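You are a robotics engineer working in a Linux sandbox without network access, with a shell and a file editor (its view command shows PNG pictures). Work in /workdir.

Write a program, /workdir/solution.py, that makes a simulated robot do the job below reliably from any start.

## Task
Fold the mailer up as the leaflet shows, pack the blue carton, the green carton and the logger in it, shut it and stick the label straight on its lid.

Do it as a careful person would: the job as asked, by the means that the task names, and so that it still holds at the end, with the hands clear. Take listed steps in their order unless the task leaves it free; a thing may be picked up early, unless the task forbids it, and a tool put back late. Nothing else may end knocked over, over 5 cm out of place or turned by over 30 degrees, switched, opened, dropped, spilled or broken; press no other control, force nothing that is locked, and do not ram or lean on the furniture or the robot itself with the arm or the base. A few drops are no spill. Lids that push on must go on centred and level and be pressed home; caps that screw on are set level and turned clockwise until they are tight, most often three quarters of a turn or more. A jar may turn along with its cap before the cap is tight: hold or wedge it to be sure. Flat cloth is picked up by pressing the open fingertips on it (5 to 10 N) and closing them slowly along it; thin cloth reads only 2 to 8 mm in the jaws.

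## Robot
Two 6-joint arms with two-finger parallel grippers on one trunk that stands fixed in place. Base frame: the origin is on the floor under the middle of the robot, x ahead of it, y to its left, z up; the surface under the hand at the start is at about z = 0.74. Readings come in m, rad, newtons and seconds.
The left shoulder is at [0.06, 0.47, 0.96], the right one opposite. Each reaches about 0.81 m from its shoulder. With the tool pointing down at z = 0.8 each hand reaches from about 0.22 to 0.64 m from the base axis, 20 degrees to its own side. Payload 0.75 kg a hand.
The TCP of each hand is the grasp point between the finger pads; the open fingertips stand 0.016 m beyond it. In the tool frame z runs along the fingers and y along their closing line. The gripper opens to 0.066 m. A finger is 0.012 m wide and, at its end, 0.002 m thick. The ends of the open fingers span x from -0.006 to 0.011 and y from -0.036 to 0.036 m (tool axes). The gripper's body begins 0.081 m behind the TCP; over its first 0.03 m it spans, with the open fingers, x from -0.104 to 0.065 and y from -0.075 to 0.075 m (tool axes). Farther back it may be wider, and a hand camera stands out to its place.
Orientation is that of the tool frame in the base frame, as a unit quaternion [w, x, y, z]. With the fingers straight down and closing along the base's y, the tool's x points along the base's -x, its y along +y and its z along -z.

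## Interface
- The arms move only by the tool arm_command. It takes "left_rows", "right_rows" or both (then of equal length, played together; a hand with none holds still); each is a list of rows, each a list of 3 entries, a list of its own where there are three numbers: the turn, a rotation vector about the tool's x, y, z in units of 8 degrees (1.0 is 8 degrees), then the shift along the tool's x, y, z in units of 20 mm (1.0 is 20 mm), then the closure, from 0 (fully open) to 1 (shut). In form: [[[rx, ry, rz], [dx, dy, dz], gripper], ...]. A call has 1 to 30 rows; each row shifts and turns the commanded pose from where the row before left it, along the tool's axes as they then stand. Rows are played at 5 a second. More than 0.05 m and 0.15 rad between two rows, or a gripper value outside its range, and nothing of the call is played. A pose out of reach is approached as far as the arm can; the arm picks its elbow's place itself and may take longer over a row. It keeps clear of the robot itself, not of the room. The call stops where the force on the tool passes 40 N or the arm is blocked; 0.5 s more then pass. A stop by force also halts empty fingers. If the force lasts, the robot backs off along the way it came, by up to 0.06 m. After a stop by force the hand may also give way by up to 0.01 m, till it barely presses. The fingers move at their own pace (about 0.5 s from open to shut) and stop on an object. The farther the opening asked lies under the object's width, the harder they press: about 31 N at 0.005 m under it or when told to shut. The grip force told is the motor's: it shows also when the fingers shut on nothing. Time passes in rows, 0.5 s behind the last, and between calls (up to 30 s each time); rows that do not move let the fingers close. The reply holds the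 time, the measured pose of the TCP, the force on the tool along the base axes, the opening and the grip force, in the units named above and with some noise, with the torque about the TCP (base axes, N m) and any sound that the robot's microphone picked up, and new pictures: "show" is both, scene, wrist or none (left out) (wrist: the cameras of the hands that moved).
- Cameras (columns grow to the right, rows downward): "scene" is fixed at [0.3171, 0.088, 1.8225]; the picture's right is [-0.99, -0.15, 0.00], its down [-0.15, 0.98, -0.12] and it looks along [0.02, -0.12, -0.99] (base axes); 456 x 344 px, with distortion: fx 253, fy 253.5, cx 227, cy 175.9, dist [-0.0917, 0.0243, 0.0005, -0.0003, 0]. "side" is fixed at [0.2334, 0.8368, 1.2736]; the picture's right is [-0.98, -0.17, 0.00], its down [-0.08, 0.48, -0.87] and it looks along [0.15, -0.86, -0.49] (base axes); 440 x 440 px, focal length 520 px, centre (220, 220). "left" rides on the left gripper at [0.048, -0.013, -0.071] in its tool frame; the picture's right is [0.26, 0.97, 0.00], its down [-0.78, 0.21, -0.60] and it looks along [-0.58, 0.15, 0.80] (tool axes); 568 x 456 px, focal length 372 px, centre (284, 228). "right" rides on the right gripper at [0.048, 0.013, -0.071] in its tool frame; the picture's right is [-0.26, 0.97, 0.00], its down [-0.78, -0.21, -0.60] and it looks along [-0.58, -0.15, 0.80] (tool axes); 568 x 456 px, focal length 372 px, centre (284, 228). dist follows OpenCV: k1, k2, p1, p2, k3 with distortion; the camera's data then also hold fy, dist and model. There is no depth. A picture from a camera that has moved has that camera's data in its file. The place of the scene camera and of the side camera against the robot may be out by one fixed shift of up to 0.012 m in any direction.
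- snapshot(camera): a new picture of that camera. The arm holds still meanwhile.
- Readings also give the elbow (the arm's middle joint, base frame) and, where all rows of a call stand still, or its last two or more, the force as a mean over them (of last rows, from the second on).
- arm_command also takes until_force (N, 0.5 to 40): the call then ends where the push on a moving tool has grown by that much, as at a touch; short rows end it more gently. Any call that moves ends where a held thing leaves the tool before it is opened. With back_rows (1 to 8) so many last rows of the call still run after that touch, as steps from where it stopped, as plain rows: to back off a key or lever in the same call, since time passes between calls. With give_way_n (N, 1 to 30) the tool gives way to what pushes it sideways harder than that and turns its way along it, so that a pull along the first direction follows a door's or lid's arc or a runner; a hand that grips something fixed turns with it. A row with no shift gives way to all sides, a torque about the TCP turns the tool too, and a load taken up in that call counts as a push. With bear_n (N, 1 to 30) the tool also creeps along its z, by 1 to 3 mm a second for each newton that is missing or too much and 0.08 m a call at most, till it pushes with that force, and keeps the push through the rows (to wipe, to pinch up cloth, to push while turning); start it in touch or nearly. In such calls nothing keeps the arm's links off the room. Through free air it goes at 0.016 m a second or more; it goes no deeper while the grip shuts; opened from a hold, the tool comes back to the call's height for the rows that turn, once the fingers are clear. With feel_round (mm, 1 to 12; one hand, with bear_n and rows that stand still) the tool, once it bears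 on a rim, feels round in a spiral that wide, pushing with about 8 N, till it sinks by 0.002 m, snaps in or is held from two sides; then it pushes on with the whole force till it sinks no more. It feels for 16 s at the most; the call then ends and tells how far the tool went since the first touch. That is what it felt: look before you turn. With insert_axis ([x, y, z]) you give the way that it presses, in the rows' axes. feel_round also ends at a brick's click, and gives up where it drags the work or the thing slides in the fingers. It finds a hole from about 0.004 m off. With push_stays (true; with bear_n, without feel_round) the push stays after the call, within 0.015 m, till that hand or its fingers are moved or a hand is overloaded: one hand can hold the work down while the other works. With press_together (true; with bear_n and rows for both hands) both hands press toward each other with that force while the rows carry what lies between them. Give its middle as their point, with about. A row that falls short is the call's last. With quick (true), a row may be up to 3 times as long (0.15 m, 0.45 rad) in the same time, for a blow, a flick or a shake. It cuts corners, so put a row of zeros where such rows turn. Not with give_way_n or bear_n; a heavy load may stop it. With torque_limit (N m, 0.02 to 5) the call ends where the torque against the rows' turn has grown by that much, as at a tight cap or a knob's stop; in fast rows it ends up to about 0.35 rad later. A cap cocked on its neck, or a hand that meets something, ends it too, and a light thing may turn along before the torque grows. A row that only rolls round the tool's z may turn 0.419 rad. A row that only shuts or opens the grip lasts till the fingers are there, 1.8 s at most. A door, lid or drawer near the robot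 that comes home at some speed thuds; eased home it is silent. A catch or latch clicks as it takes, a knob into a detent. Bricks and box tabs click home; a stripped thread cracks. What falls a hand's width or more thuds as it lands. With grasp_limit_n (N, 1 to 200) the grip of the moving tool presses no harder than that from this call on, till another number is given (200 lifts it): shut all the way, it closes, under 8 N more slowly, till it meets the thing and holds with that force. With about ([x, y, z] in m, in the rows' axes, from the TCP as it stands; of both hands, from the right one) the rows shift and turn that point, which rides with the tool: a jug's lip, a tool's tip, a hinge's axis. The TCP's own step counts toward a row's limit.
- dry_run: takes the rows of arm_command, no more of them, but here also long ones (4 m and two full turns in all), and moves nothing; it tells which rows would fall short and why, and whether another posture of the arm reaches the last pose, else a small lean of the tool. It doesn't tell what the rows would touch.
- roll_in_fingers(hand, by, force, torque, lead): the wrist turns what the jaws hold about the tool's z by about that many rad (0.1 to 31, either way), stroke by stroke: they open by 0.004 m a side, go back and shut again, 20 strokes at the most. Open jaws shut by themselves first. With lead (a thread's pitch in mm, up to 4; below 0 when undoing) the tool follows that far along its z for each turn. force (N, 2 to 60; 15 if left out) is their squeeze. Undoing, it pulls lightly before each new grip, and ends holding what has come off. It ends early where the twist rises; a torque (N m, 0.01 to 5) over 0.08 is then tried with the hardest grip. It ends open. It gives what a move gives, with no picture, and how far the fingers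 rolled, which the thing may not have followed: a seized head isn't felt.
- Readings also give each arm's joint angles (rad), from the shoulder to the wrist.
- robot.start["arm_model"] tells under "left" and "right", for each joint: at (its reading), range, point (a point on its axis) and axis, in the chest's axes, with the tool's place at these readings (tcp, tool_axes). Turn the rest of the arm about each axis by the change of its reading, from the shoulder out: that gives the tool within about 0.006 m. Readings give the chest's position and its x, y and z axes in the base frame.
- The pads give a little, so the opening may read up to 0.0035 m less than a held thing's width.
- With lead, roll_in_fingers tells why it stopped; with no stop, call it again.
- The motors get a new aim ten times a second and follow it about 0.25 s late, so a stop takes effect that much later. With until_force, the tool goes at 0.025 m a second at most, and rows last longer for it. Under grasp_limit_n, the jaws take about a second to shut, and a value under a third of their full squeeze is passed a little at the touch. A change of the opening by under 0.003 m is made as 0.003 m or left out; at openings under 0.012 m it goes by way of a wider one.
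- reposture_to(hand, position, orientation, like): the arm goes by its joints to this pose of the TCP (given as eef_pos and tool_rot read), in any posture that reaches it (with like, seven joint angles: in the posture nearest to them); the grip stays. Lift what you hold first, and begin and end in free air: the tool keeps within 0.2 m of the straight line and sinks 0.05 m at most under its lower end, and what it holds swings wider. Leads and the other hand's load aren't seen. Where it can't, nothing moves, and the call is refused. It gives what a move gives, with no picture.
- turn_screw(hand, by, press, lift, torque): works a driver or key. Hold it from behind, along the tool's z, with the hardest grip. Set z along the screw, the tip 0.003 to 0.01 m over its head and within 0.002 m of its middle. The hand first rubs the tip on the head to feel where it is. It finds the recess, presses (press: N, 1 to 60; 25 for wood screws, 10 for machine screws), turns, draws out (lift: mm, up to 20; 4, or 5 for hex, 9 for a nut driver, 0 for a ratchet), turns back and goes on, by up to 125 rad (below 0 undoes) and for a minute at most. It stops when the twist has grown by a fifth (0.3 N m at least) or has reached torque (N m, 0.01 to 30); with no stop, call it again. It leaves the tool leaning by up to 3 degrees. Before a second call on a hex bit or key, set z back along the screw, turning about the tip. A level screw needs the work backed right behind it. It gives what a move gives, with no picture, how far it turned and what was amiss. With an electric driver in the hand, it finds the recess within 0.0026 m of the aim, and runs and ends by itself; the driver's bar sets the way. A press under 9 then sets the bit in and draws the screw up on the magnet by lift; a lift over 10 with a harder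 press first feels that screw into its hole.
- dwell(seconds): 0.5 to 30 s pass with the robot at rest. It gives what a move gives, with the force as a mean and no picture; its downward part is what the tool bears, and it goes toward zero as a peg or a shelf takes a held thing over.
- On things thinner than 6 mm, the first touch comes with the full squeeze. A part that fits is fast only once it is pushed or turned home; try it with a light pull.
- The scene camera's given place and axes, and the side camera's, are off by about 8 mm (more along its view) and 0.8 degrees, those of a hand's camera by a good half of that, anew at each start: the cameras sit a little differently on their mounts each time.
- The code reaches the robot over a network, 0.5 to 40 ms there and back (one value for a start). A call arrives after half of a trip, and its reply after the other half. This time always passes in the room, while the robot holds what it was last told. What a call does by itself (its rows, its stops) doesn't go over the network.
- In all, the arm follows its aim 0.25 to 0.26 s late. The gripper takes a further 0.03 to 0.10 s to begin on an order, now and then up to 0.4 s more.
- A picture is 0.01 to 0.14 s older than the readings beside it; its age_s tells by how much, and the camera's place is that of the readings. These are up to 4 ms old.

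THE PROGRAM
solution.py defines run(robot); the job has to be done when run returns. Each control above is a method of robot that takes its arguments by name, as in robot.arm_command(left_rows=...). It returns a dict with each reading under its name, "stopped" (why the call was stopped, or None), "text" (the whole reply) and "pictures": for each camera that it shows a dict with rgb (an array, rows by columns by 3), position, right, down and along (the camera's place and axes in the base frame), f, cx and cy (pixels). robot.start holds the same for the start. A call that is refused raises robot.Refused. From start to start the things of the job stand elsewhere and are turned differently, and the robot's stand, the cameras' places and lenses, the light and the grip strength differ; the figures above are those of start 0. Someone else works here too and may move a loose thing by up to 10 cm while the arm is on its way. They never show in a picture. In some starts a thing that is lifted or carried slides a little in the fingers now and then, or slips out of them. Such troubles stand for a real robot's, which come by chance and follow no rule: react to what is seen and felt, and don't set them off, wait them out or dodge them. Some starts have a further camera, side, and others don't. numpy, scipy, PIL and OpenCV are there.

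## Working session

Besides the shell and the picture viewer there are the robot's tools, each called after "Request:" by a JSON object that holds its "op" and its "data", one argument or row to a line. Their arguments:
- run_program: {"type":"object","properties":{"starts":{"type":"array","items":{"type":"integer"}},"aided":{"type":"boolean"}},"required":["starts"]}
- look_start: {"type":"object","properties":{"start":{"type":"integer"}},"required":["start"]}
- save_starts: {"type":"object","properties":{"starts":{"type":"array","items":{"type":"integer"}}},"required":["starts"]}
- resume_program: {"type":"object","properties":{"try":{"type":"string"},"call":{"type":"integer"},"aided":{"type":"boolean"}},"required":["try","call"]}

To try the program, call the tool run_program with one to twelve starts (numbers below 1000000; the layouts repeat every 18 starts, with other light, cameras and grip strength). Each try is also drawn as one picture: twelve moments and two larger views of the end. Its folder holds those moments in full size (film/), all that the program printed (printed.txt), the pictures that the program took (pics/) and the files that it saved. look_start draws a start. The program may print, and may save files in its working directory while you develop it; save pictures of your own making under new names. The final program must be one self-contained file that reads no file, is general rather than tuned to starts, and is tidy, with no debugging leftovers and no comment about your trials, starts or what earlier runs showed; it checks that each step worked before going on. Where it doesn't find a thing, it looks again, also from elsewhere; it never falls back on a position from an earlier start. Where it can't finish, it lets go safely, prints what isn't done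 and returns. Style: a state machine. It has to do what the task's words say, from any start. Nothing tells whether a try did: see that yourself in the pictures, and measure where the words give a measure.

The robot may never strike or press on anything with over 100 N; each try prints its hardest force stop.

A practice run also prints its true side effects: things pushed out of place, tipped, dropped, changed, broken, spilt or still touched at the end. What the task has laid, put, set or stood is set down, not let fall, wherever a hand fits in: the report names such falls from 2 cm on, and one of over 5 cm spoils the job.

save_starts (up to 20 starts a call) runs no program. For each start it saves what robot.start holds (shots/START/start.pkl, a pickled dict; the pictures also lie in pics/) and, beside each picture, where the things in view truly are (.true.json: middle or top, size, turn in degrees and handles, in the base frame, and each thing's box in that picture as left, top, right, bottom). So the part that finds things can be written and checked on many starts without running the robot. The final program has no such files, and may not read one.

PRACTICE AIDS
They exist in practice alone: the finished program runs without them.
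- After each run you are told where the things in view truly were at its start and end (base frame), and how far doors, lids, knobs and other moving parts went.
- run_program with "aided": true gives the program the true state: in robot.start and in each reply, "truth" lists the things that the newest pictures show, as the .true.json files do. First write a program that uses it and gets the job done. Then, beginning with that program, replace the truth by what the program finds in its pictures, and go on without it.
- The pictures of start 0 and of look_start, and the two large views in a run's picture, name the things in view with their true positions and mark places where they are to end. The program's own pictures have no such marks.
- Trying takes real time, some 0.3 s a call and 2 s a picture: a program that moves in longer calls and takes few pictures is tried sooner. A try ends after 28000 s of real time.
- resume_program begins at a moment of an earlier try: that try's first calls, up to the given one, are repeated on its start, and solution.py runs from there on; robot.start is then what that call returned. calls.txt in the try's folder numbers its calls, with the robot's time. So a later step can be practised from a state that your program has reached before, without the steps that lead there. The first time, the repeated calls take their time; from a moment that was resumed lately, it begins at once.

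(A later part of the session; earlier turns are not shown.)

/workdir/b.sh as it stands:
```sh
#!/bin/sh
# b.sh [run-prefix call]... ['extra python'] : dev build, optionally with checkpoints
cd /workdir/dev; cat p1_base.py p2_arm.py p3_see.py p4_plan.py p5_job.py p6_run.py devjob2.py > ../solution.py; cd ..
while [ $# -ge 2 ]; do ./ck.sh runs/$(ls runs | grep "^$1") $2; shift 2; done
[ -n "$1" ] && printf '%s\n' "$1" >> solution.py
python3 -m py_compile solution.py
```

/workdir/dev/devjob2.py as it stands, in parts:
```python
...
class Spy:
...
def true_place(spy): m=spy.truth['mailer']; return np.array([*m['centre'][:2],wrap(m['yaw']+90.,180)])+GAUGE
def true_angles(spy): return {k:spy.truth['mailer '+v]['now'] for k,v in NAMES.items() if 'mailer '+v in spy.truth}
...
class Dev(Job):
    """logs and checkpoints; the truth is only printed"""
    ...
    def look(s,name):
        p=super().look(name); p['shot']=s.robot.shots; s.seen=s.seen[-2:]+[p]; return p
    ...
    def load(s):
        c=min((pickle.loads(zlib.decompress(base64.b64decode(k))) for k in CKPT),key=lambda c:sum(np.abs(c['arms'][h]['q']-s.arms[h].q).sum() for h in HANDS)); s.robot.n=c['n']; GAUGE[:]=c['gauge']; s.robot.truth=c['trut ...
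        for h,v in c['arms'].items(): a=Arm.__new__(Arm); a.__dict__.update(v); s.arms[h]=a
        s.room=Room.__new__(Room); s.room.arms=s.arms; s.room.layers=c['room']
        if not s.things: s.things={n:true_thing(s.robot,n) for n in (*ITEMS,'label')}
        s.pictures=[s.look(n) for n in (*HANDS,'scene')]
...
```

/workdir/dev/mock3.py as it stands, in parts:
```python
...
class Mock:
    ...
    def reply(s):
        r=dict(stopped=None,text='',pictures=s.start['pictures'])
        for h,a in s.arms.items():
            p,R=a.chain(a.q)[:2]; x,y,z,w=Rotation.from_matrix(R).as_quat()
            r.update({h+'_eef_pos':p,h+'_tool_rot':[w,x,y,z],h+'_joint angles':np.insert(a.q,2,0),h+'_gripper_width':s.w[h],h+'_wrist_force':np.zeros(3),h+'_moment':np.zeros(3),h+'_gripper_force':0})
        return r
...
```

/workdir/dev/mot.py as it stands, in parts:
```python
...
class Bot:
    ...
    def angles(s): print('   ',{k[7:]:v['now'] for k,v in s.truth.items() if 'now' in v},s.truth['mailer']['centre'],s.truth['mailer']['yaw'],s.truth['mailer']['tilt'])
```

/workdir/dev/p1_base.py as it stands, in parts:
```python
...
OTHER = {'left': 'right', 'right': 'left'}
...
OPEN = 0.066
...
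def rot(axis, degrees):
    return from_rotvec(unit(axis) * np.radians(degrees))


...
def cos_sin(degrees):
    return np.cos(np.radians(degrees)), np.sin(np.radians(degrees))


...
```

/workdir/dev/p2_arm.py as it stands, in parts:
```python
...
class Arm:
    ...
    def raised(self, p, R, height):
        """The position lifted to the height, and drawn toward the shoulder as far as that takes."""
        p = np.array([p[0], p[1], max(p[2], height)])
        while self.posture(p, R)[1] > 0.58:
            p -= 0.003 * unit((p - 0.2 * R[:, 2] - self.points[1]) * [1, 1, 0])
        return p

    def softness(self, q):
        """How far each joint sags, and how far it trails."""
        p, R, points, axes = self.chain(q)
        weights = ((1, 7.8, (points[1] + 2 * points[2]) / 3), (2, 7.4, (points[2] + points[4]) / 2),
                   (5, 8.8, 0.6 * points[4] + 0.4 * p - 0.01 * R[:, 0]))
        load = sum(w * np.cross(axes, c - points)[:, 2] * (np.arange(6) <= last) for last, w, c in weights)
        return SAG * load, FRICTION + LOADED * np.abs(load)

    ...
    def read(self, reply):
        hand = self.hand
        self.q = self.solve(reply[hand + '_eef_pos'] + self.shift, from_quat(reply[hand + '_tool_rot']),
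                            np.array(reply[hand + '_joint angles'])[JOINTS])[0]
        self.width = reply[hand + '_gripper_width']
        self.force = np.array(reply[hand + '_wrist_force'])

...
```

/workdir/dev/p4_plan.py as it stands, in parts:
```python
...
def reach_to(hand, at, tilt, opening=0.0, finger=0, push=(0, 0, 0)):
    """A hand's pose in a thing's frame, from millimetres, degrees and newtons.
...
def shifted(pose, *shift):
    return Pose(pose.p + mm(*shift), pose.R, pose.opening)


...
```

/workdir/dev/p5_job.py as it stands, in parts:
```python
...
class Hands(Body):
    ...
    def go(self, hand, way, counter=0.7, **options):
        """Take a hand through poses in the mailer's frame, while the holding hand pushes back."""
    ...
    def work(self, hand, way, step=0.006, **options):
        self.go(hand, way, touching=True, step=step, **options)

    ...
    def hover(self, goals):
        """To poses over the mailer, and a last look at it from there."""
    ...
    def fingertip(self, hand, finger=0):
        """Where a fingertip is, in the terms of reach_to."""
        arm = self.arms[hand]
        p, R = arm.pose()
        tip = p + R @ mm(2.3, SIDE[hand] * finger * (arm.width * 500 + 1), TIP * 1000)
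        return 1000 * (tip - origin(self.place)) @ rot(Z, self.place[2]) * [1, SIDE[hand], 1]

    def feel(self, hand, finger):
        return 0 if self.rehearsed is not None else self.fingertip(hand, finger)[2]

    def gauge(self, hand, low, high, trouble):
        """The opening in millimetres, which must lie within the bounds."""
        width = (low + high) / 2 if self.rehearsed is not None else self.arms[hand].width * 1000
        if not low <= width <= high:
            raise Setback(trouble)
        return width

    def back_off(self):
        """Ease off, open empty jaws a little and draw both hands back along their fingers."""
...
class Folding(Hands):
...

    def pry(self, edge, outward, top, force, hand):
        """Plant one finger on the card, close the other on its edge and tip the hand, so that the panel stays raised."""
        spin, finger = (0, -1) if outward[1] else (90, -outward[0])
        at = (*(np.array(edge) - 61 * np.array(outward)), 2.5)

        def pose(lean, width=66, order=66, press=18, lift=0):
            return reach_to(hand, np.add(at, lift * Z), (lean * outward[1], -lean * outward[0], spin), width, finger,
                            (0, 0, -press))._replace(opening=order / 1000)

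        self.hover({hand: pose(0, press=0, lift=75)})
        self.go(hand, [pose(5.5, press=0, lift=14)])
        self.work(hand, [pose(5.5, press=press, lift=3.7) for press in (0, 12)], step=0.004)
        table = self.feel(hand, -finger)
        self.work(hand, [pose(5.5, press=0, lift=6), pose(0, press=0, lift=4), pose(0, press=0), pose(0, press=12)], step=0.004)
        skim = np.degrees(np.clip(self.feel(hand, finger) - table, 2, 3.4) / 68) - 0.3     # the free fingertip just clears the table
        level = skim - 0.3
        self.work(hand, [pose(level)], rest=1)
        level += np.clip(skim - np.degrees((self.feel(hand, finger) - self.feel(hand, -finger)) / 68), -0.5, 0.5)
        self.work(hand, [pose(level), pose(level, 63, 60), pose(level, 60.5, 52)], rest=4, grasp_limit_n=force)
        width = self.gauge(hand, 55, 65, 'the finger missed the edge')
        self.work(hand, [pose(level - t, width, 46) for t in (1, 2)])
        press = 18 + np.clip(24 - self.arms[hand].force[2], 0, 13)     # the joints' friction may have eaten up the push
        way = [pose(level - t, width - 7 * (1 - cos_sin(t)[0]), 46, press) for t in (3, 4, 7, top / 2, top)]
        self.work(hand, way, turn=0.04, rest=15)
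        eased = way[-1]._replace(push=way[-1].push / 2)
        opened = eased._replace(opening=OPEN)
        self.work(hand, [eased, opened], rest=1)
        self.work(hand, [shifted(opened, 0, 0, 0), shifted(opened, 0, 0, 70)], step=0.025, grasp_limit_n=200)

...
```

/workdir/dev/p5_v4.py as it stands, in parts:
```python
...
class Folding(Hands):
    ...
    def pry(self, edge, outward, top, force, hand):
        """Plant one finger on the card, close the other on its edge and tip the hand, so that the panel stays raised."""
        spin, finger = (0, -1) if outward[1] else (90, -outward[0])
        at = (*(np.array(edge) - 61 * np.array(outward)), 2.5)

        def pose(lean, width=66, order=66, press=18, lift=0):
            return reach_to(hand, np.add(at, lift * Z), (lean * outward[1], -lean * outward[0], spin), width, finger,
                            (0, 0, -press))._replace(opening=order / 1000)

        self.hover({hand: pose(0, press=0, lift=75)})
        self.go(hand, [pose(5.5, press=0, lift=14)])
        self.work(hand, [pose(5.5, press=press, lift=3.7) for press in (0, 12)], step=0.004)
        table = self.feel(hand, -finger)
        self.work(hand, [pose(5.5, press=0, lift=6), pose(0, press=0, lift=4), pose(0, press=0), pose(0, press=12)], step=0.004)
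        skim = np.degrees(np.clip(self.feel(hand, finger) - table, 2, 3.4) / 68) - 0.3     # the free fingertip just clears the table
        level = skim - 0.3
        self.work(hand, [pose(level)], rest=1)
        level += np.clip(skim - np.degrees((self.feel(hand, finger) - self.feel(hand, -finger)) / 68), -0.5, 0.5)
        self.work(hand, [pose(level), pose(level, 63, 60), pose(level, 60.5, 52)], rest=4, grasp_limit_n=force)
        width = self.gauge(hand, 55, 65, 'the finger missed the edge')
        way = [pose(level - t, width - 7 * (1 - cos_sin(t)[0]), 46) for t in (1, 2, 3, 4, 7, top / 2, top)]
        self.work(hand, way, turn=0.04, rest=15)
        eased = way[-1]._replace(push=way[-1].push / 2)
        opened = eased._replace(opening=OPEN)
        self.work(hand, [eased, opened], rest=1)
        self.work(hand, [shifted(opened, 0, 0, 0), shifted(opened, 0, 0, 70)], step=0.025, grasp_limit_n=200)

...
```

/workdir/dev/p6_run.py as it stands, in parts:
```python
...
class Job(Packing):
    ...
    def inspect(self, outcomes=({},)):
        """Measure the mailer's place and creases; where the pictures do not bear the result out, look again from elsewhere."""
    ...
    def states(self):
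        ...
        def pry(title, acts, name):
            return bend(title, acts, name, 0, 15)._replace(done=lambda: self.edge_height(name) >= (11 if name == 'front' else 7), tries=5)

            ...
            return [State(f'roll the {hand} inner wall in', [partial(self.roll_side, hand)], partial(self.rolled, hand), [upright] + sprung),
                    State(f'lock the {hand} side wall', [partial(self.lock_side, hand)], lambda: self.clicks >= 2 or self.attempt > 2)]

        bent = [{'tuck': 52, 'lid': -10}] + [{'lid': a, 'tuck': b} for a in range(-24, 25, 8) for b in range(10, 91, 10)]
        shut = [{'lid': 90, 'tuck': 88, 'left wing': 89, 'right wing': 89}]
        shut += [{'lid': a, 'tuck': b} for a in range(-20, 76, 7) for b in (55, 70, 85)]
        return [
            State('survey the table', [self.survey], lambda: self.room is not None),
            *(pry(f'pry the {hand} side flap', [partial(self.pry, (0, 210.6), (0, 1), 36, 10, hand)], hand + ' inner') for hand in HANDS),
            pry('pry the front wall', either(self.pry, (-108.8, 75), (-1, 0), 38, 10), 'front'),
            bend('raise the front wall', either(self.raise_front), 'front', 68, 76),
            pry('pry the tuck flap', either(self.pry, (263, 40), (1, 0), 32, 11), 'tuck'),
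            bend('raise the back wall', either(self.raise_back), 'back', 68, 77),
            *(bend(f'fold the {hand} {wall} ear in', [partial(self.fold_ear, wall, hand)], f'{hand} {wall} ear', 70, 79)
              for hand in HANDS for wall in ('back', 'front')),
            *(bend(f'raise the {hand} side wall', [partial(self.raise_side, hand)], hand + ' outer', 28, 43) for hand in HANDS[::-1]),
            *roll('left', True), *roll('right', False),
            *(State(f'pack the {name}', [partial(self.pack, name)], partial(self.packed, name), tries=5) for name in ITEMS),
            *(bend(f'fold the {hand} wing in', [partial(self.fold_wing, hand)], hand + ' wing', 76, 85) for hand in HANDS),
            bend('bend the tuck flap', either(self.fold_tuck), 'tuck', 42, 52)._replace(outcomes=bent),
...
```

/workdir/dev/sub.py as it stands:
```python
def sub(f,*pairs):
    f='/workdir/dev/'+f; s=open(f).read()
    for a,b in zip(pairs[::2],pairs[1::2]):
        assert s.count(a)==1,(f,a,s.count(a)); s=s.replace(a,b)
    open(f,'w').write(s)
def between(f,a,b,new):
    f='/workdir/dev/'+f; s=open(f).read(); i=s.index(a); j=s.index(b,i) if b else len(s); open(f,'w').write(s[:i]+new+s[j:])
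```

Request:
{"op": "resume_program", "data": {
  "try": "076_start64",
  "call": 101,
  "aided": true
}}

```text
start 64: the program ran to its end; ended at 181 s after 22 calls; force stops 1, the hardest at 44 N; side effects: none; picture: runs/088_start64/film.png
truly, at the start (base frame, m): mailer middle [0.258, 0.022, 0.741], turned -75.0 degrees; blue carton middle [0.256, 0.35, 0.763], turned 116.0 degrees; mailer inside top [0.262, 0.023, 0.743], turned -75.0 degrees; green carton middle [0.324, 0.382, 0.758], turned 116.0 degrees; logger middle [0.389, 0.413, 0.757], turned 116.0 degrees; label middle [0.335, -0.298, 0.815], turned -75.0 degrees; mailer back wall middle [0.337, 0.044, 0.741], turned to -0.0 degrees (shut 90.0, open 0.0); mailer right outer wall middle [0.29, -0.097, 0.741], turned to -0.0 degrees (shut 90.0, open 0.0); mailer right back ear middle [0.366, -0.069, 0.741], turned to 0.0 degrees (shut 90.0, open 0.0); mailer front wall middle [0.18, 0.001, 0.741], turned to 0.0 degrees (shut 90.0, open 0.0); mailer right wall top middle [0.299, -0.127, 0.741], turned to 0.0 degrees (shut 90.0, open 0.0); mailer right front ear middle [0.211, -0.111, 0.741], turned to -0.0 degrees (shut 90.0, open 0.0); mailer lid middle [0.414, 0.064, 0.741], turned to -0.0 degrees (shut 90.0, open 0.0); sample board middle [0.324, 0.382, 0.744], turned 116.0 degrees; mailer left outer wall middle [0.226, 0.141, 0.741], turned to -0.0 degrees (shut 90.0, open 0.0); mailer left back ear middle [0.305, 0.155, 0.741], turned to 0.0 degrees (shut 90.0, open 0.0)
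truly, at the end (base frame, m): mailer middle [0.393, 0.062, 0.742], turned -54.0 degrees; blue carton middle [0.256, 0.35, 0.763], turned 116.0 degrees; mailer inside top [0.396, 0.064, 0.743], turned -54.0 degrees; green carton middle [0.324, 0.382, 0.758], turned 116.0 degrees; logger middle [0.389, 0.413, 0.757], turned 116.0 degrees; label middle [0.335, -0.298, 0.815], turned -75.0 degrees; mailer left inner wall middle [0.283, 0.211, 0.742], turned to 0.0 degrees (shut 90.0, open 0.0); mailer left wall top middle [0.301, 0.186, 0.742], turned to 0.0 degrees (shut 90.0, open 0.0); mailer right front ear middle [0.397, -0.079, 0.742], turned to 0.2 degrees (shut 90.0, open 0.0); mailer left outer wall middle [0.32, 0.161, 0.742], turned to 0.0 degrees (shut 90.0, open 0.0); mailer left back ear middle [0.389, 0.203, 0.742], turned to 0.2 degrees (shut 90.0, open 0.0); sample board middle [0.324, 0.382, 0.744], turned 116.0 degrees; label feeder middle [0.372, -0.288, 0.777], turned -75.0 degrees; mailer left front ear middle [0.259, 0.108, 0.742], turned to 0.0 degrees (shut 90.0, open 0.0); mailer front wall middle [0.327, 0.014, 0.742], turned to 0.2 degrees (shut 90.0, open 0.0); mailer right outer wall middle [0.466, -0.038, 0.742], turned to 0.1 degrees (shut 90.0, open 0.0)
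truly, parts that move: mailer back wall turns from 90 (shut) to 0 (open) degrees: -0 at the start, -0.1 to -0 on the way, -0 at the end; mailer right outer wall turns from 90 (shut) to 0 (open) degrees: -0 at the start, -0 to 0.2 on the way, 0.1 at the end; mailer right back ear turns from 90 (shut) to 0 (open) degrees: 0 at the start, 0 to 0.3 on the way, 0.3 at the end; mailer front wall turns from 90 (shut) to 0 (open) degrees: 0 at the start, 0 to 0.2 on the way, 0.2 at the end; mailer right wall top turns from 90 (shut) to 0 (open) degrees: 0 at the start, 0 to 0.4 on the way, 0.4 at the end; mailer right front ear turns from 90 (shut) to 0 (open) degrees: -0 at the start, -0 to 0.2 on the way, 0.2 at the end; mailer lid turns from 90 (shut) to 0 (open) degrees: -0 at the start, -0 to 0.1 on the way, -0 at the end; mailer left outer wall turns from 90 (shut) to 0 (open) degrees: -0 at the start, -0 to -0 on the way, 0 at the end
     planted [202.6  40.7   2.8] free [263.2  40.7   1.1] w 58.6 g 11 F [  7.8 -14.   12.1] 0.9 [0.1 0.5 0. ]
     planted [202.7  41.2   2.8] free [263.   41.2   2.9] w 58.3 g 10 F [  7.9 -13.3  11.5] 3.0 [0.1 0.5 0. ]
   > 118 stopped in row 5 (left hand): the force on the tool passed its limit at 44 N (the readings are from after the stop); the commanded pose is now the measured one
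a move was stopped
  [123]  | [392.2  61.5  36.1] [-0.2 -1.   0.1]
```

```bash
cd /workdir; grep -h "" runs/074_start*/out.txt | grep -A8 "pry the tuck" | grep -o "tuck=[0-9-]*([0-9-]*)" | tr '\n' ' '; for d in runs/074_start*; do echo -n "$d: "; sed -n '/pry the tuck/,/raise the back/p' $d/out.txt | grep -v slide | cut -c1-60 | tr '\n' ';' | sed 's/  */ /g'| cut -c1-420; echo; done
```

```text
tuck=3(5) tuck=7(8) tuck=5(7) tuck=15(16) tuck=9(10) tuck=8(8) tuck=15(16) tuck=15(16) tuck=12(13) tuck=12(13) tuck=13(15) tuck=9(10) tuck=3(4) tuck=12(13) tuck=5(7) tuck=15(17) runs/074_start54: 166 pry the tuck flap; drag [390. 20. 40.]; [178] | [388.8 18.5 41. ] [0.3 0.7 0. ] ; by left; [194] | [389.9 18.7 41.3] [ 0.4 -0.1 0.3] ; by left; [210] tuck=3(5) | [388.9 16.6 41.5] [ 0.3 0.8 -0.5] ; by left; [226] tuck=7(8) | [384.7 11.3 42. ] [ 0.1 0.5 -0. ] ; by left; [242] tuck=18(20) | [380.4 3.1 43.1] [-0.1 0.3 0.1] ;242 raise the back wall;

runs/074_start55: 158 pry the tuck flap; drag [390. 50. 40.]; [170] | [389. 48.1 40.6] [ 0. 0.3 -0.4] ; by left; [186] tuck=5(7) | [388.7 47.3 40.8] [-0.4 0.5 -0.2] ; by left; [202] tuck=15(16) | [383.1 39.6 41.6] [ 0. 0.8 -0.4] ;202 raise the back wall;

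runs/074_start56: 117 pry the tuck flap; drag [320. 150. 10.]; [129] | [317.4 147.2 8.6] [-0.2 0.3 0.6] ; by left; [145] tuck=9(10) Lfe=3(0) | [309. 142.7 9.5] [-0.6 0.8;145 raise the back wall;

runs/074_start57: 139 pry the tuck flap; drag [330. -90. -20.]; [151] | [327.6 -86.8 -19.4] [ 0.9 0.3 -0.4] ; by right; [167] front=77(73) | [326.6 -84.9 -19.7] [0.9 0.2 0.3] ; by right; [183] tuck=8(8) | [322.8 -83.6 -20.1] [-0. 0.5 -0.1] ; by right; [199] front=73(73) tuck=15(16) | [313.4 -78. -21.1] [ 0.7;199 raise the back wall;

runs/074_start58: 144 pry the tuck flap; drag [390. -20. -40.]; [156] | [389.1 -16.9 -38.2] [-0.9 0.3 -0.2] ; by right; [172] | [388.3 -15.3 -38.5] [-0.7 -0. -0.5] ; by right; [188] tuck=15(16) | [382.8 -6.2 -39.3] [-0.2 0.1 -0.3] ;188 raise the back wall;

runs/074_start59: 152 pry the tuck flap; drag [330. -90. -20.]; [164] | [329.3 -89.1 -18.1] [-0.5 0.3 -0.1] ; by right; [180] tuck=12(13) | [322.1 -83.6 -18.8] [0.4 0.8 0.2] ;180 raise the back wall;

runs/074_start60: 135 pry the tuck flap; drag [360. 60. 30.]; [147] | [359.6 58.6 29. ] [ 0.4 1.1 -0. ] ; by left; [163] tuck=12(13) Lfe=4(0) | [354.6 53.9 29.3] [0.3 0.3 ;163 raise the back wall;

runs/074_start61: 135 pry the tuck flap; drag [390. -30. -40.]; [147] | [391. -26.4 -38.5] [ 0.2 0.1 -0.5] ; by right; [163] Li=15(15) | [389.6 -24.7 -38.5] [ 0.8 -0.1 -0.5] ; by right; [179] tuck=13(15) | [384.2 -16.2 -39. ] [ 0.4 0.4 -0. ] ;179 raise the back wall;

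runs/074_start62: 156 pry the tuck flap; drag [380. -30. -40.]; [168] | [378.6 -24.4 -38.2] [ 0.3 -0.1 -0.2] ; by right; [184] tuck=9(10) | [377.9 -23.5 -38.6] [-0.4 -0.1 0.4] ;184 raise the back wall;

runs/074_start63: 134 pry the tuck flap; drag [330. 90. 20.]; [146] | [328.8 88.2 18.6] [-0.3 0.1 -0.4] ; by left; [162] tuck=3(4) | [328.6 86.3 18.9] [-0.5 0.2 -0.1] ; by left; [178] tuck=12(13) | [318.6 81. 20. ] [-1.5 -0. 0. ] ;178 raise the back wall;

runs/074_start64: 175 pry the tuck flap; drag [400. 60. 40.]; [187] | [395.7 58.3 41.6] [ 0.1 -1.2 -0.4] ; by left; [203] Li=14(15) | [395.6 57.5 41.9] [ 0.1 0. -0.1] ; by left; [219] | [395.6 55.8 41.9] [ 0.1 -0.6 -0.1] ; by left; [235] | [395.7 55.4 42. ] [ 0.1 -0.1 0. ] ; by left; [251] | [395.6 54.5 42.2] [0. 0. 0.2] ; by left; [267] tuck=5(6) | [393.1 49.5 42.5] [ 0.5 -1. -0.5] ;could not pry the tuck flap: it did not work in 5 a

runs/074_start65: 156 pry the tuck flap; drag [360. -50. -30.]; [168] front=72(71) Li=16(15) Rfe=0(0) | [359.5 -47.1 -28.2; by right; [184] tuck=5(7) | [356.7 -44.9 -29. ] [ 0.1 -0.5 0. ] ; by right; [200] tuck=15(17) | [348.1 -38. -29.8] [ 0.5 -0.5 0.2] ;200 raise the back wall;
```

```bash
cd /workdir; python3 - <<'E'
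exec(open('dev/sub.py').read())
sub('p5_job.py',
"""        self.work(hand, [pose(level - t, width, 46) for t in (1, 2)])
        press = 18 + np.clip(24 - self.arms[hand].force[2], 0, 13)     # the joints' friction may have eaten up the push
        way = [pose(level - t, width - 7 * (1 - cos_sin(t)[0]), 46, press) for t in (3, 4, 7, top / 2, top)]
        self.work(hand, way, turn=0.04, rest=15)
""","""        way = [pose(level - t, width - 7 * (1 - cos_sin(t)[0]), 46) for t in (1, 2, 3, 4, 7, top / 2, top)]
        self.work(hand, way, turn=0.04, rest=15)
""")
E
cat > dev/e55.py <<'E'
TAIL=14
def pry2(self,edge,outward,top,force,hand,back=61,press0=18,inward=0,turn=0.04,stages=((1,2,3,4,7,11),(16,22),(32,))):
        spin, finger = (0, -1) if outward[1] else (90, -outward[0])
        at = (*(np.array(edge) - back * np.array(outward)), 2.5)
        def pose(lean, width=66, order=66, press=press0, lift=0, inward=0):
            return reach_to(hand, np.add(at, lift * Z), (lean * outward[1], -lean * outward[0], spin), width, finger,
                            (*(-inward*np.array(outward)), -press))._replace(opening=order / 1000)
        def show(tag):
            self.look('scene'); self.look(OTHER[hand]); a=true_angles(self.robot); arm=self.arms[hand]; R=rot(Z,self.place[2]).T@arm.pose()[1]
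            print('    ',tag,'planted',self.fingertip(hand,finger),'free',self.fingertip(hand,-finger),'w %.1f'%(arm.width*1000),'g %.0f'%self.reply[hand+'_gripper_force'],'F',arm.force@rot(Z,self.place[2]),'lag',1000*(arm.command-arm.softness(arm.q)[0]-arm.q),
                  a['tuck'],a['lid'],((true_place(self.robot)-self.place)*[1000,1000,0])@rot(Z,self.place[2]))
        self.hover({hand: pose(0, press=0, lift=75)})
        self.go(hand, [pose(5.5, press=0, lift=14)])
        self.work(hand, [pose(5.5, press=press, lift=3.7) for press in (0, 12)], step=0.004)
        table = self.feel(hand, -finger)
        self.work(hand, [pose(5.5, press=0, lift=6), pose(0, press=0, lift=4), pose(0, press=0), pose(0, press=12)], step=0.004)
        skim = np.degrees(np.clip(self.feel(hand, finger) - table, 2, 3.4) / 68) - 0.3
        level = skim - 0.3
        self.work(hand, [pose(level)], rest=1)
        level += np.clip(skim - np.degrees((self.feel(hand, finger) - self.feel(hand, -finger)) / 68), -0.5, 0.5)
        self.work(hand, [pose(level), pose(level, 63, 60), pose(level, back-0.5, back-9)], rest=4, grasp_limit_n=force); show('shut')
        width = self.gauge(hand, back-6, back+4, 'the finger missed the edge')
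        for ts in stages:
            way = [pose(level - t, width - (back-49) * (1 - cos_sin(t)[0]), back-15, inward=inward*min(1,t/7)) for t in ts]
            self.work(hand, way, turn=turn, rest=15*(ts[-1]==top)); show(ts[-1])
            if self.arms[hand].width*1000<back-13: break
        eased = way[-1]._replace(push=way[-1].push / 2)
        opened = eased._replace(opening=OPEN)
        self.work(hand, [eased, opened], rest=1)
        self.work(hand, [shifted(opened, 0, 0, 0), shifted(opened, 0, 0, 70)], step=0.025, grasp_limit_n=200)
def run2(robot):
    s=job=Dev(Spy(robot)); job.load(); hand='left' if s.place[2]>0 else 'right'
    for v in VAR:
        try: pry2(s,(263,40),(1,0),32,hand=hand,**v)
        except Setback as e: print(e); s.back_off()
        s.inspect([{'tuck':a} for a in (15,0,5,10,20)])
        if s.angles['tuck']>3: break
E
./b.sh 076_start57 58 076_start64 101 "$(cat dev/e55.py)
VAR=[dict(force=14,press0=23,inward=4,turn=0.04)]"
```

```text
(no output)
```

Request:
{"op": "resume_program", "data": {
  "try": "076_start57",
  "call": 58,
  "aided": true
}}

```text
start 57: the program ran to its end; ended at 134 s after 28 calls; force stops 0; side effects: none; picture: runs/089_start57/film.png
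truly, at the start (base frame, m): mailer middle [0.365, -0.014, 0.741], turned -116.0 degrees; blue carton middle [0.33, 0.344, 0.763], turned 72.0 degrees; mailer inside top [0.368, -0.016, 0.743], turned -116.0 degrees; green carton middle [0.401, 0.321, 0.758], turned 72.0 degrees; logger middle [0.469, 0.298, 0.757], turned 72.0 degrees; label middle [0.451, -0.387, 0.815], turned -75.0 degrees; mailer right outer wall middle [0.31, -0.125, 0.741], turned to -0.0 degrees (shut 90.0, open 0.0); sample board middle [0.401, 0.321, 0.744], turned 72.0 degrees; mailer right wall top middle [0.296, -0.153, 0.741], turned to 0.0 degrees (shut 90.0, open 0.0); mailer right back ear middle [0.385, -0.154, 0.741], turned to 0.0 degrees (shut 90.0, open 0.0); mailer left inner wall middle [0.447, 0.151, 0.741], turned to 0.0 degrees (shut 90.0, open 0.0); mailer left front ear middle [0.345, 0.125, 0.741], turned to -0.0 degrees (shut 90.0, open 0.0); mailer right front ear middle [0.241, -0.083, 0.741], turned to -0.0 degrees (shut 90.0, open 0.0); mailer left wall top middle [0.434, 0.124, 0.741], turned to 0.0 degrees (shut 90.0, open 0.0); mailer back wall middle [0.438, -0.051, 0.741], turned to -0.0 degrees (shut 90.0, open 0.0); mailer right inner wall middle [0.282, -0.18, 0.741], turned to 0.0 degrees (shut 90.0, open 0.0)
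truly, at the end (base frame, m): mailer middle [0.324, -0.072, 0.742], turned -112.0 degrees; blue carton middle [0.33, 0.344, 0.763], turned 72.0 degrees; mailer inside top [0.328, -0.074, 0.743], turned -112.0 degrees; green carton middle [0.401, 0.321, 0.758], turned 72.0 degrees; logger middle [0.469, 0.298, 0.757], turned 72.0 degrees; label middle [0.451, -0.387, 0.815], turned -75.0 degrees; mailer right inner wall middle [0.254, -0.243, 0.742], turned to 0.0 degrees (shut 90.0, open 0.0); mailer left front ear middle [0.294, 0.066, 0.742], turned to 0.0 degrees (shut 90.0, open 0.0); mailer right wall top middle [0.266, -0.215, 0.742], turned to 0.0 degrees (shut 90.0, open 0.0); mailer right outer wall middle [0.277, -0.186, 0.742], turned to 0.0 degrees (shut 90.0, open 0.0); mailer left wall top middle [0.383, 0.071, 0.742], turned to -0.0 degrees (shut 90.0, open 0.0); mailer left outer wall middle [0.371, 0.042, 0.742], turned to 0.1 degrees (shut 90.0, open 0.0); mailer left inner wall middle [0.394, 0.099, 0.742], turned to 0.0 degrees (shut 90.0, open 0.0); mailer right front ear middle [0.206, -0.149, 0.742], turned to 0.0 degrees (shut 90.0, open 0.0); mailer right back ear middle [0.355, -0.21, 0.742], turned to 0.1 degrees (shut 90.0, open 0.0); mailer front wall middle [0.249, -0.041, 0.742], turned to -0.0 degrees (shut 90.0, open 0.0)
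truly, parts that move: mailer right outer wall turns from 90 (shut) to 0 (open) degrees: -0 at the start, -0 to -0 on the way, 0 at the end; mailer right wall top turns from 90 (shut) to 0 (open) degrees: 0 at the start, 0 to 0 on the way, 0 at the end; mailer right back ear turns from 90 (shut) to 0 (open) degrees: 0 at the start, 0 to 0.1 on the way, 0.1 at the end; mailer left inner wall turns from 90 (shut) to 0 (open) degrees: 0 at the start, 0 to 0 on the way, 0 at the end; mailer left front ear turns from 90 (shut) to 0 (open) degrees: -0 at the start, -0 to -0 on the way, 0 at the end; mailer right front ear turns from 90 (shut) to 0 (open) degrees: -0 at the start, -0 to -0 on the way, 0 at the end; mailer left wall top turns from 90 (shut) to 0 (open) degrees: 0 at the start, 0 to 0 on the way, -0 at the end; mailer back wall turns from 90 (shut) to 0 (open) degrees: -0 at the start, -0.1 to -0 on the way, -0.1 at the end
     shut planted [201.6  39.1   2.2] free [263.2  39.   -0.2] w 59.7 g 12 F [ 9.7 10.7 16.3] lag [ 3.1 32.  38.9 -8.8 -3.7  7.7] 0.9 -0.0 [ 0.3 -0.3  0. ]
     11 planted [197.7  41.7   1.9] free [258.   42.4  10.3] w 58.9 g 12 F [11.   9.7 16.3] lag [24.6 35.8 41.5 -4.  -3.6  1.5] 13.2 -0.0 [-3.8 -0.8  0. ]
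     22 planted [201.3  44.    2.5] free [251.2  44.2  20.1] w 50.9 g 8 F [10.   7.6 15.9] lag [23.5 43.5 24.9 13.6 10.6  1.6] 23.1 0.0 [-8.2 -0.4  0. ]
     32 planted [202.3  44.1   2.5] free [243.6  44.   25.3] w 45.2 g 0 F [ 6.2  3.8 17. ] lag [24.3 39.1 29.7  5.  -2.3 19.4] 8.0 -0.0 [-9.1 -0.8  0. ]
  [86] tuck=7(8) | [325.5 -71.8 -22.3] [ 0.4  0.4 -0.3]
```

Request:
{"op": "resume_program", "data": {
  "try": "076_start64",
  "call": 101,
  "aided": true
}}

```text
start 64: the program ran to its end; ended at 184 s after 25 calls; force stops 0; side effects: none; picture: runs/090_start64/film.png
truly, at the start (base frame, m): mailer middle [0.258, 0.022, 0.741], turned -75.0 degrees; blue carton middle [0.256, 0.35, 0.763], turned 116.0 degrees; mailer inside top [0.262, 0.023, 0.743], turned -75.0 degrees; green carton middle [0.324, 0.382, 0.758], turned 116.0 degrees; logger middle [0.389, 0.413, 0.757], turned 116.0 degrees; label middle [0.335, -0.298, 0.815], turned -75.0 degrees; mailer back wall middle [0.337, 0.044, 0.741], turned to -0.0 degrees (shut 90.0, open 0.0); mailer right outer wall middle [0.29, -0.097, 0.741], turned to -0.0 degrees (shut 90.0, open 0.0); mailer right back ear middle [0.366, -0.069, 0.741], turned to 0.0 degrees (shut 90.0, open 0.0); mailer front wall middle [0.18, 0.001, 0.741], turned to 0.0 degrees (shut 90.0, open 0.0); mailer right wall top middle [0.299, -0.127, 0.741], turned to 0.0 degrees (shut 90.0, open 0.0); mailer right front ear middle [0.211, -0.111, 0.741], turned to -0.0 degrees (shut 90.0, open 0.0); mailer lid middle [0.414, 0.064, 0.741], turned to -0.0 degrees (shut 90.0, open 0.0); sample board middle [0.324, 0.382, 0.744], turned 116.0 degrees; mailer left outer wall middle [0.226, 0.141, 0.741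], turned to -0.0 degrees (shut 90.0, open 0.0); mailer left back ear middle [0.305, 0.155, 0.741], turned to 0.0 degrees (shut 90.0, open 0.0)
truly, at the end (base frame, m): mailer middle [0.387, 0.056, 0.742], turned -53.0 degrees; blue carton middle [0.256, 0.35, 0.763], turned 116.0 degrees; mailer inside top [0.39, 0.058, 0.743], turned -53.0 degrees; green carton middle [0.324, 0.382, 0.758], turned 116.0 degrees; logger middle [0.389, 0.413, 0.757], turned 116.0 degrees; label middle [0.335, -0.298, 0.815], turned -75.0 degrees; mailer left inner wall middle [0.277, 0.204, 0.742], turned to 0.0 degrees (shut 90.0, open 0.0); mailer left wall top middle [0.295, 0.179, 0.742], turned to 0.0 degrees (shut 90.0, open 0.0); mailer right front ear middle [0.392, -0.085, 0.742], turned to 0.2 degrees (shut 90.0, open 0.0); mailer left outer wall middle [0.313, 0.155, 0.742], turned to 0.0 degrees (shut 90.0, open 0.0); mailer left back ear middle [0.382, 0.196, 0.742], turned to 0.3 degrees (shut 90.0, open 0.0); sample board middle [0.324, 0.382, 0.744], turned 116.0 degrees; mailer front wall middle [0.322, 0.007, 0.742], turned to 0.2 degrees (shut 90.0, open 0.0); label feeder middle [0.372, -0.288, 0.777], turned -75.0 degrees; mailer right outer wall middle [0.461, -0.044, 0.742], turned to 0.1 degrees (shut 90.0, open 0.0); mailer right wall top middle [0.479, -0.068, 0.742], turned to 0.3 degrees (shut 90.0, open 0.0)
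truly, parts that move: mailer back wall turns from 90 (shut) to 0 (open) degrees: -0 at the start, -0.1 to -0 on the way, -0.1 at the end; mailer right outer wall turns from 90 (shut) to 0 (open) degrees: -0 at the start, -0 to 0.2 on the way, 0.1 at the end; mailer right back ear turns from 90 (shut) to 0 (open) degrees: 0 at the start, 0 to 0.3 on the way, 0.3 at the end; mailer front wall turns from 90 (shut) to 0 (open) degrees: 0 at the start, 0 to 0.2 on the way, 0.2 at the end; mailer right wall top turns from 90 (shut) to 0 (open) degrees: 0 at the start, 0 to 0.3 on the way, 0.3 at the end; mailer right front ear turns from 90 (shut) to 0 (open) degrees: -0 at the start, -0 to 0.2 on the way, 0.2 at the end; mailer lid turns from 90 (shut) to 0 (open) degrees: -0 at the start, -0.1 to -0 on the way, 0 at the end; mailer left outer wall turns from 90 (shut) to 0 (open) degrees: -0 at the start, -0 to 0.1 on the way, 0 at the end
     shut planted [202.7  40.7   2.7] free [263.3  40.8   0.7] w 58.6 g 14 F [  6.9 -14.   16.5] lag [  5.8  37.3  31.  -10.9   0.4   8.5] 0.8 -0.0 [0.6 1.3 0. ]
     11 planted [201.3  42.3   2.5] free [260.6  43.   11.7] w 58.0 g 12 F [ 10.4 -12.4  18. ] lag [31.2 39.  35.   5.5  3.8 -0.9] 13.8 -0.0 [-1.3  0.3  0. ]
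     22 planted [203.1  44.3   2.6] free [246.4  44.6  18.2] w 44.0 g 0 F [ 5.9 -6.5 17.1] lag [23.  43.9 16.6 20.4  8.6 -8.9] 7.5 -0.0 [-4.9  0.4  0. ]
  [126] tuck=6(8) | [386.5  55.5  36.4] [ 0.2 -1.  -0.6]
```

```bash
cd /workdir; ./b.sh 076_start57 58 076_start64 101 "$(cat dev/e55.py)
VAR=[dict(force=8.5,press0=24,inward=1,turn=0.04)]"
```

```text
(no output)
```

Request:
{"op": "resume_program", "data": {
  "try": "076_start64",
  "call": 101,
  "aided": true
}}

```text
start 64: the program ran to its end; ended at 188 s after 28 calls; force stops 0; side effects: none; picture: runs/091_start64/film.png
truly, at the start (base frame, m): mailer middle [0.258, 0.022, 0.741], turned -75.0 degrees; blue carton middle [0.256, 0.35, 0.763], turned 116.0 degrees; mailer inside top [0.262, 0.023, 0.743], turned -75.0 degrees; green carton middle [0.324, 0.382, 0.758], turned 116.0 degrees; logger middle [0.389, 0.413, 0.757], turned 116.0 degrees; label middle [0.335, -0.298, 0.815], turned -75.0 degrees; mailer back wall middle [0.337, 0.044, 0.741], turned to -0.0 degrees (shut 90.0, open 0.0); mailer right outer wall middle [0.29, -0.097, 0.741], turned to -0.0 degrees (shut 90.0, open 0.0); mailer right back ear middle [0.366, -0.069, 0.741], turned to 0.0 degrees (shut 90.0, open 0.0); mailer front wall middle [0.18, 0.001, 0.741], turned to 0.0 degrees (shut 90.0, open 0.0); mailer right wall top middle [0.299, -0.127, 0.741], turned to 0.0 degrees (shut 90.0, open 0.0); mailer right front ear middle [0.211, -0.111, 0.741], turned to -0.0 degrees (shut 90.0, open 0.0); mailer lid middle [0.414, 0.064, 0.741], turned to -0.0 degrees (shut 90.0, open 0.0); sample board middle [0.324, 0.382, 0.744], turned 116.0 degrees; mailer left outer wall middle [0.226,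 0.141, 0.741], turned to -0.0 degrees (shut 90.0, open 0.0); mailer left back ear middle [0.305, 0.155, 0.741], turned to 0.0 degrees (shut 90.0, open 0.0)
truly, at the end (base frame, m): mailer middle [0.392, 0.061, 0.742], turned -53.0 degrees; blue carton middle [0.256, 0.35, 0.763], turned 116.0 degrees; mailer inside top [0.395, 0.063, 0.743], turned -53.0 degrees; green carton middle [0.324, 0.382, 0.758], turned 116.0 degrees; logger middle [0.389, 0.413, 0.757], turned 116.0 degrees; label middle [0.335, -0.298, 0.815], turned -75.0 degrees; mailer left inner wall middle [0.282, 0.209, 0.742], turned to 0.0 degrees (shut 90.0, open 0.0); mailer left wall top middle [0.3, 0.185, 0.742], turned to 0.0 degrees (shut 90.0, open 0.0); mailer right front ear middle [0.397, -0.08, 0.742], turned to 0.2 degrees (shut 90.0, open 0.0); mailer left outer wall middle [0.319, 0.16, 0.742], turned to 0.0 degrees (shut 90.0, open 0.0); mailer left back ear middle [0.387, 0.202, 0.742], turned to 0.2 degrees (shut 90.0, open 0.0); sample board middle [0.324, 0.382, 0.744], turned 116.0 degrees; label feeder middle [0.372, -0.288, 0.777], turned -75.0 degrees; mailer front wall middle [0.327, 0.013, 0.742], turned to 0.2 degrees (shut 90.0, open 0.0); mailer left front ear middle [0.259, 0.106, 0.742], turned to 0.0 degrees (shut 90.0, open 0.0); mailer right outer wall middle [0.466, -0.038, 0.742], turned to 0.2 degrees (shut 90.0, open 0.0)
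truly, parts that move: mailer back wall turns from 90 (shut) to 0 (open) degrees: -0 at the start, -0 to -0 on the way, -0 at the end; mailer right outer wall turns from 90 (shut) to 0 (open) degrees: -0 at the start, -0 to 0.2 on the way, 0.2 at the end; mailer right back ear turns from 90 (shut) to 0 (open) degrees: 0 at the start, 0 to 0.3 on the way, 0.3 at the end; mailer front wall turns from 90 (shut) to 0 (open) degrees: 0 at the start, 0 to 0.2 on the way, 0.2 at the end; mailer right wall top turns from 90 (shut) to 0 (open) degrees: 0 at the start, 0 to 0 on the way, 0 at the end; mailer right front ear turns from 90 (shut) to 0 (open) degrees: -0 at the start, -0 to 0.2 on the way, 0.2 at the end; mailer lid turns from 90 (shut) to 0 (open) degrees: -0 at the start, -0.1 to -0 on the way, -0 at the end; mailer left outer wall turns from 90 (shut) to 0 (open) degrees: -0 at the start, -0 to -0 on the way, 0 at the end
     shut planted [202.5  40.6   2.7] free [263.1  40.8   0.9] w 58.6 g 8 F [ 1.3 -0.3 17.2] lag [  4.6  43.4  24.7 -10.4   8.2   3.8] 0.8 -0.0 [0.1 0.5 0. ]
     11 planted [202.6  41.3   2.5] free [261.9  41.7  11.8] w 58.0 g 7 F [  8.  -13.2  18.9] lag [14.  39.5 35.6 -0.7  6.3  5.7] 13.6 -0.0 [0.1 0.5 0. ]
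     22 planted [201.8  42.3   2.7] free [257.   43.2  22.6] w 56.7 g 7 F [  6.6 -12.2  18. ] lag [13.8 44.9 26.6  7.9  9.6 -3.7] 26.4 -0.0 [-0.7  1.1  0. ]
     32 planted [202.1  42.3   2.5] free [242.4  42.4  25.3] w 44.3 g 0 F [ 2.5 -7.7 17.9] lag [ 6.3 41.9 21.6 14.7  5.6  1.3] 7.6 -0.1 [-0.7  1.1  0. ]
  [129] tuck=7(8) | [391.4  60.6  36.2] [ 0.1 -0.9 -0.8]
```

```bash
cd /workdir; python3 - <<'E'
exec(open('dev/sub.py').read())
between('p5_job.py',"    def pry(self, edge","        eased = way[-1]._replace",'''    def pry(self, edge, outward, top, squeeze, press, hand):
        """Plant one finger on the card, close the other on its edge and tip the hand, so that the panel stays raised."""
        spin, finger = (0, -1) if outward[1] else (90, -outward[0])
        at = (*(np.array(edge) - 61 * np.array(outward)), 2.5)

        def pose(lean, width=66, order=66, force=press, lift=0):
            return reach_to(hand, np.add(at, lift * Z), (lean * outward[1], -lean * outward[0], spin), width, finger,
                            (0, 0, -force))._replace(opening=order / 1000)

        self.hover({hand: pose(0, force=0, lift=75)})
        self.go(hand, [pose(5.5, force=0, lift=14)])
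        self.work(hand, [pose(5.5, force=force, lift=3.7) for force in (0, 12)], step=0.004)
        table = self.feel(hand, -finger)
        self.work(hand, [pose(5.5, force=0, lift=6), pose(0, force=0, lift=4), pose(0, force=0), pose(0, force=12)], step=0.004)
        skim = np.degrees((np.clip(self.feel(hand, finger) - table, 2, 3.4) - 0.35) / 61)     # the free fingertip just clears the table
        level = skim - 0.5
        self.work(hand, [pose(level), pose(level, 62.5, 62.5)], rest=1)
        level += np.clip(skim - np.degrees((self.feel(hand, finger) - self.feel(hand, -finger)) / 64.5), -0.5, 0.7)
        self.work(hand, [pose(level, 62.5, 62.5), pose(level, 60.5, 52)], rest=4, grasp_limit_n=squeeze)
        width = self.gauge(hand, 55, 65, 'the finger missed the edge')
        way = [pose(level - t, width - 7 * (1 - cos_sin(t)[0]), 46) for t in (1, 2, 3, 4, 7, top / 2, top + self.attempt)]
        self.work(hand, way, turn=0.04, rest=15)
''')
sub('p6_run.py',"(0, 1), 36, 10, hand)","(0, 1), 36, 10, 18, hand)","(-1, 0), 38, 10)","(-1, 0), 38, 10, 18)","(1, 0), 32, 11)","(1, 0), 25, 9, 23)",
"else 7), tries=5)","else 7), tries=7)")
E
cat > dev/e55.py <<'E'
TAIL=12
_w=Dev.work
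def work(s,hand,way,**k):
    _w(s,hand,way,**k)
    if s.rehearsed is None and (k.get('rest') in (15,4) or k.get('rest')==1 and way[-1].opening<0.065):
        s.look('scene'); s.look(OTHER[hand]); a=true_angles(s.robot); arm=s.arms[hand]
        print('    ','planted',s.fingertip(hand,-1),'free',s.fingertip(hand,1),'w %.1f'%(arm.width*1000),'g %.0f'%s.reply[hand+'_gripper_force'],'F',arm.force@rot(Z,s.place[2]),a['tuck'],((true_place(s.robot)-s.place)*[1000,1000,0])@rot(Z,s.place[2]))
Dev.work=work
def run2(robot):
    s=job=Dev(Spy(robot)); job.load(); hand='left' if s.place[2]>0 else 'right'
    try: s.pry((263,40),(1,0),25,9,23,hand)
    except Setback as e: print(e); s.back_off()
    s.inspect([{'tuck':a} for a in (15,0,5,10,20)])
E
./b.sh 076_start57 58 076_start64 101 "$(cat dev/e55.py)"
```

```text
(no output)
```

Request:
{"op": "resume_program", "data": {
  "try": "076_start64",
  "call": 101,
  "aided": true
}}

```text
start 64: the program ran to its end; ended at 186 s after 24 calls; force stops 0; side effects: none; picture: runs/092_start64/film.png
truly, at the start (base frame, m): mailer middle [0.258, 0.022, 0.741], turned -75.0 degrees; blue carton middle [0.256, 0.35, 0.763], turned 116.0 degrees; mailer inside top [0.262, 0.023, 0.743], turned -75.0 degrees; green carton middle [0.324, 0.382, 0.758], turned 116.0 degrees; logger middle [0.389, 0.413, 0.757], turned 116.0 degrees; label middle [0.335, -0.298, 0.815], turned -75.0 degrees; mailer back wall middle [0.337, 0.044, 0.741], turned to -0.0 degrees (shut 90.0, open 0.0); mailer right outer wall middle [0.29, -0.097, 0.741], turned to -0.0 degrees (shut 90.0, open 0.0); mailer right back ear middle [0.366, -0.069, 0.741], turned to 0.0 degrees (shut 90.0, open 0.0); mailer front wall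 middle [0.18, 0.001, 0.741], turned to 0.0 degrees (shut 90.0, open 0.0); mailer right wall top middle [0.299, -0.127, 0.741], turned to 0.0 degrees (shut 90.0, open 0.0); mailer right front ear middle [0.211, -0.111, 0.741], turned to -0.0 degrees (shut 90.0, open 0.0); mailer lid middle [0.414, 0.064, 0.741], turned to -0.0 degrees (shut 90.0, open 0.0); sample board middle [0.324, 0.382, 0.744], turned 116.0 degrees; mailer left outer wall middle [0.226, 0.141, 0.741], turned to -0.0 degrees (shut 90.0, open 0.0); mailer left back ear middle [0.305, 0.155, 0.741], turned to 0.0 degrees (shut 90.0, open 0.0)
truly, at the end (base frame, m): mailer middle [0.392, 0.061, 0.742], turned -54.0 degrees; blue carton middle [0.256, 0.35, 0.763], turned 116.0 degrees; mailer inside top [0.395, 0.063, 0.743], turned -54.0 degrees; green carton middle [0.324, 0.382, 0.758], turned 116.0 degrees; logger middle [0.389, 0.413, 0.757], turned 116.0 degrees; label middle [0.335, -0.298, 0.815], turned -75.0 degrees; mailer left inner wall middle [0.283, 0.21, 0.742], turned to 0.0 degrees (shut 90.0, open 0.0); mailer left wall top middle [0.3, 0.185, 0.742], turned to 0.0 degrees (shut 90.0, open 0.0); mailer right front ear middle [0.396, -0.08, 0.742], turned to 0.2 degrees (shut 90.0, open 0.0); mailer left outer wall middle [0.319, 0.16, 0.742], turned to 0.0 degrees (shut 90.0, open 0.0); mailer left back ear middle [0.388, 0.202, 0.742], turned to 0.2 degrees (shut 90.0, open 0.0); sample board middle [0.324, 0.382, 0.744], turned 116.0 degrees; label feeder middle [0.372, -0.288, 0.777], turned -75.0 degrees; mailer front wall middle [0.326, 0.013, 0.742], turned to 0.2 degrees (shut 90.0, open 0.0); mailer left front ear middle [0.258, 0.107, 0.742], turned to 0.0 degrees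 (shut 90.0, open 0.0); mailer right outer wall middle [0.465, -0.039, 0.742], turned to 0.2 degrees (shut 90.0, open 0.0)
truly, parts that move: mailer back wall turns from 90 (shut) to 0 (open) degrees: -0 at the start, -0.1 to -0 on the way, -0.1 at the end; mailer right outer wall turns from 90 (shut) to 0 (open) degrees: -0 at the start, -0 to 0.2 on the way, 0.2 at the end; mailer right back ear turns from 90 (shut) to 0 (open) degrees: 0 at the start, 0 to 0.3 on the way, 0.3 at the end; mailer front wall turns from 90 (shut) to 0 (open) degrees: 0 at the start, 0 to 0.2 on the way, 0.2 at the end; mailer right wall top turns from 90 (shut) to 0 (open) degrees: 0 at the start, 0 to 0 on the way, 0 at the end; mailer right front ear turns from 90 (shut) to 0 (open) degrees: -0 at the start, -0 to 0.2 on the way, 0.2 at the end; mailer lid turns from 90 (shut) to 0 (open) degrees: -0 at the start, -0 to -0 on the way, 0 at the end; mailer left outer wall turns from 90 (shut) to 0 (open) degrees: -0 at the start, -0 to -0 on the way, 0 at the end
     planted [202.2  41.3   2.6] free [266.4  41.2   0.1] w 62.3 g 0 F [ 4.8 -8.5 18. ] 0.3 [0.1 0.5 0. ]
     planted [201.9  41.1   2.6] free [263.1  41.3   0.6] w 59.2 g 7 F [  6.6 -11.7  17.1] 0.6 [0.1 0.5 0. ]
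     planted [202.3  41.9   2.8] free [256.7  42.5  25.6] w 57.0 g 8 F [  4.4 -10.7  18.4] 30.1 [0.1 0.5 0. ]
  [125] tuck=10(12) | [391.3  60.5  36. ] [-0. -1.  0.]
```

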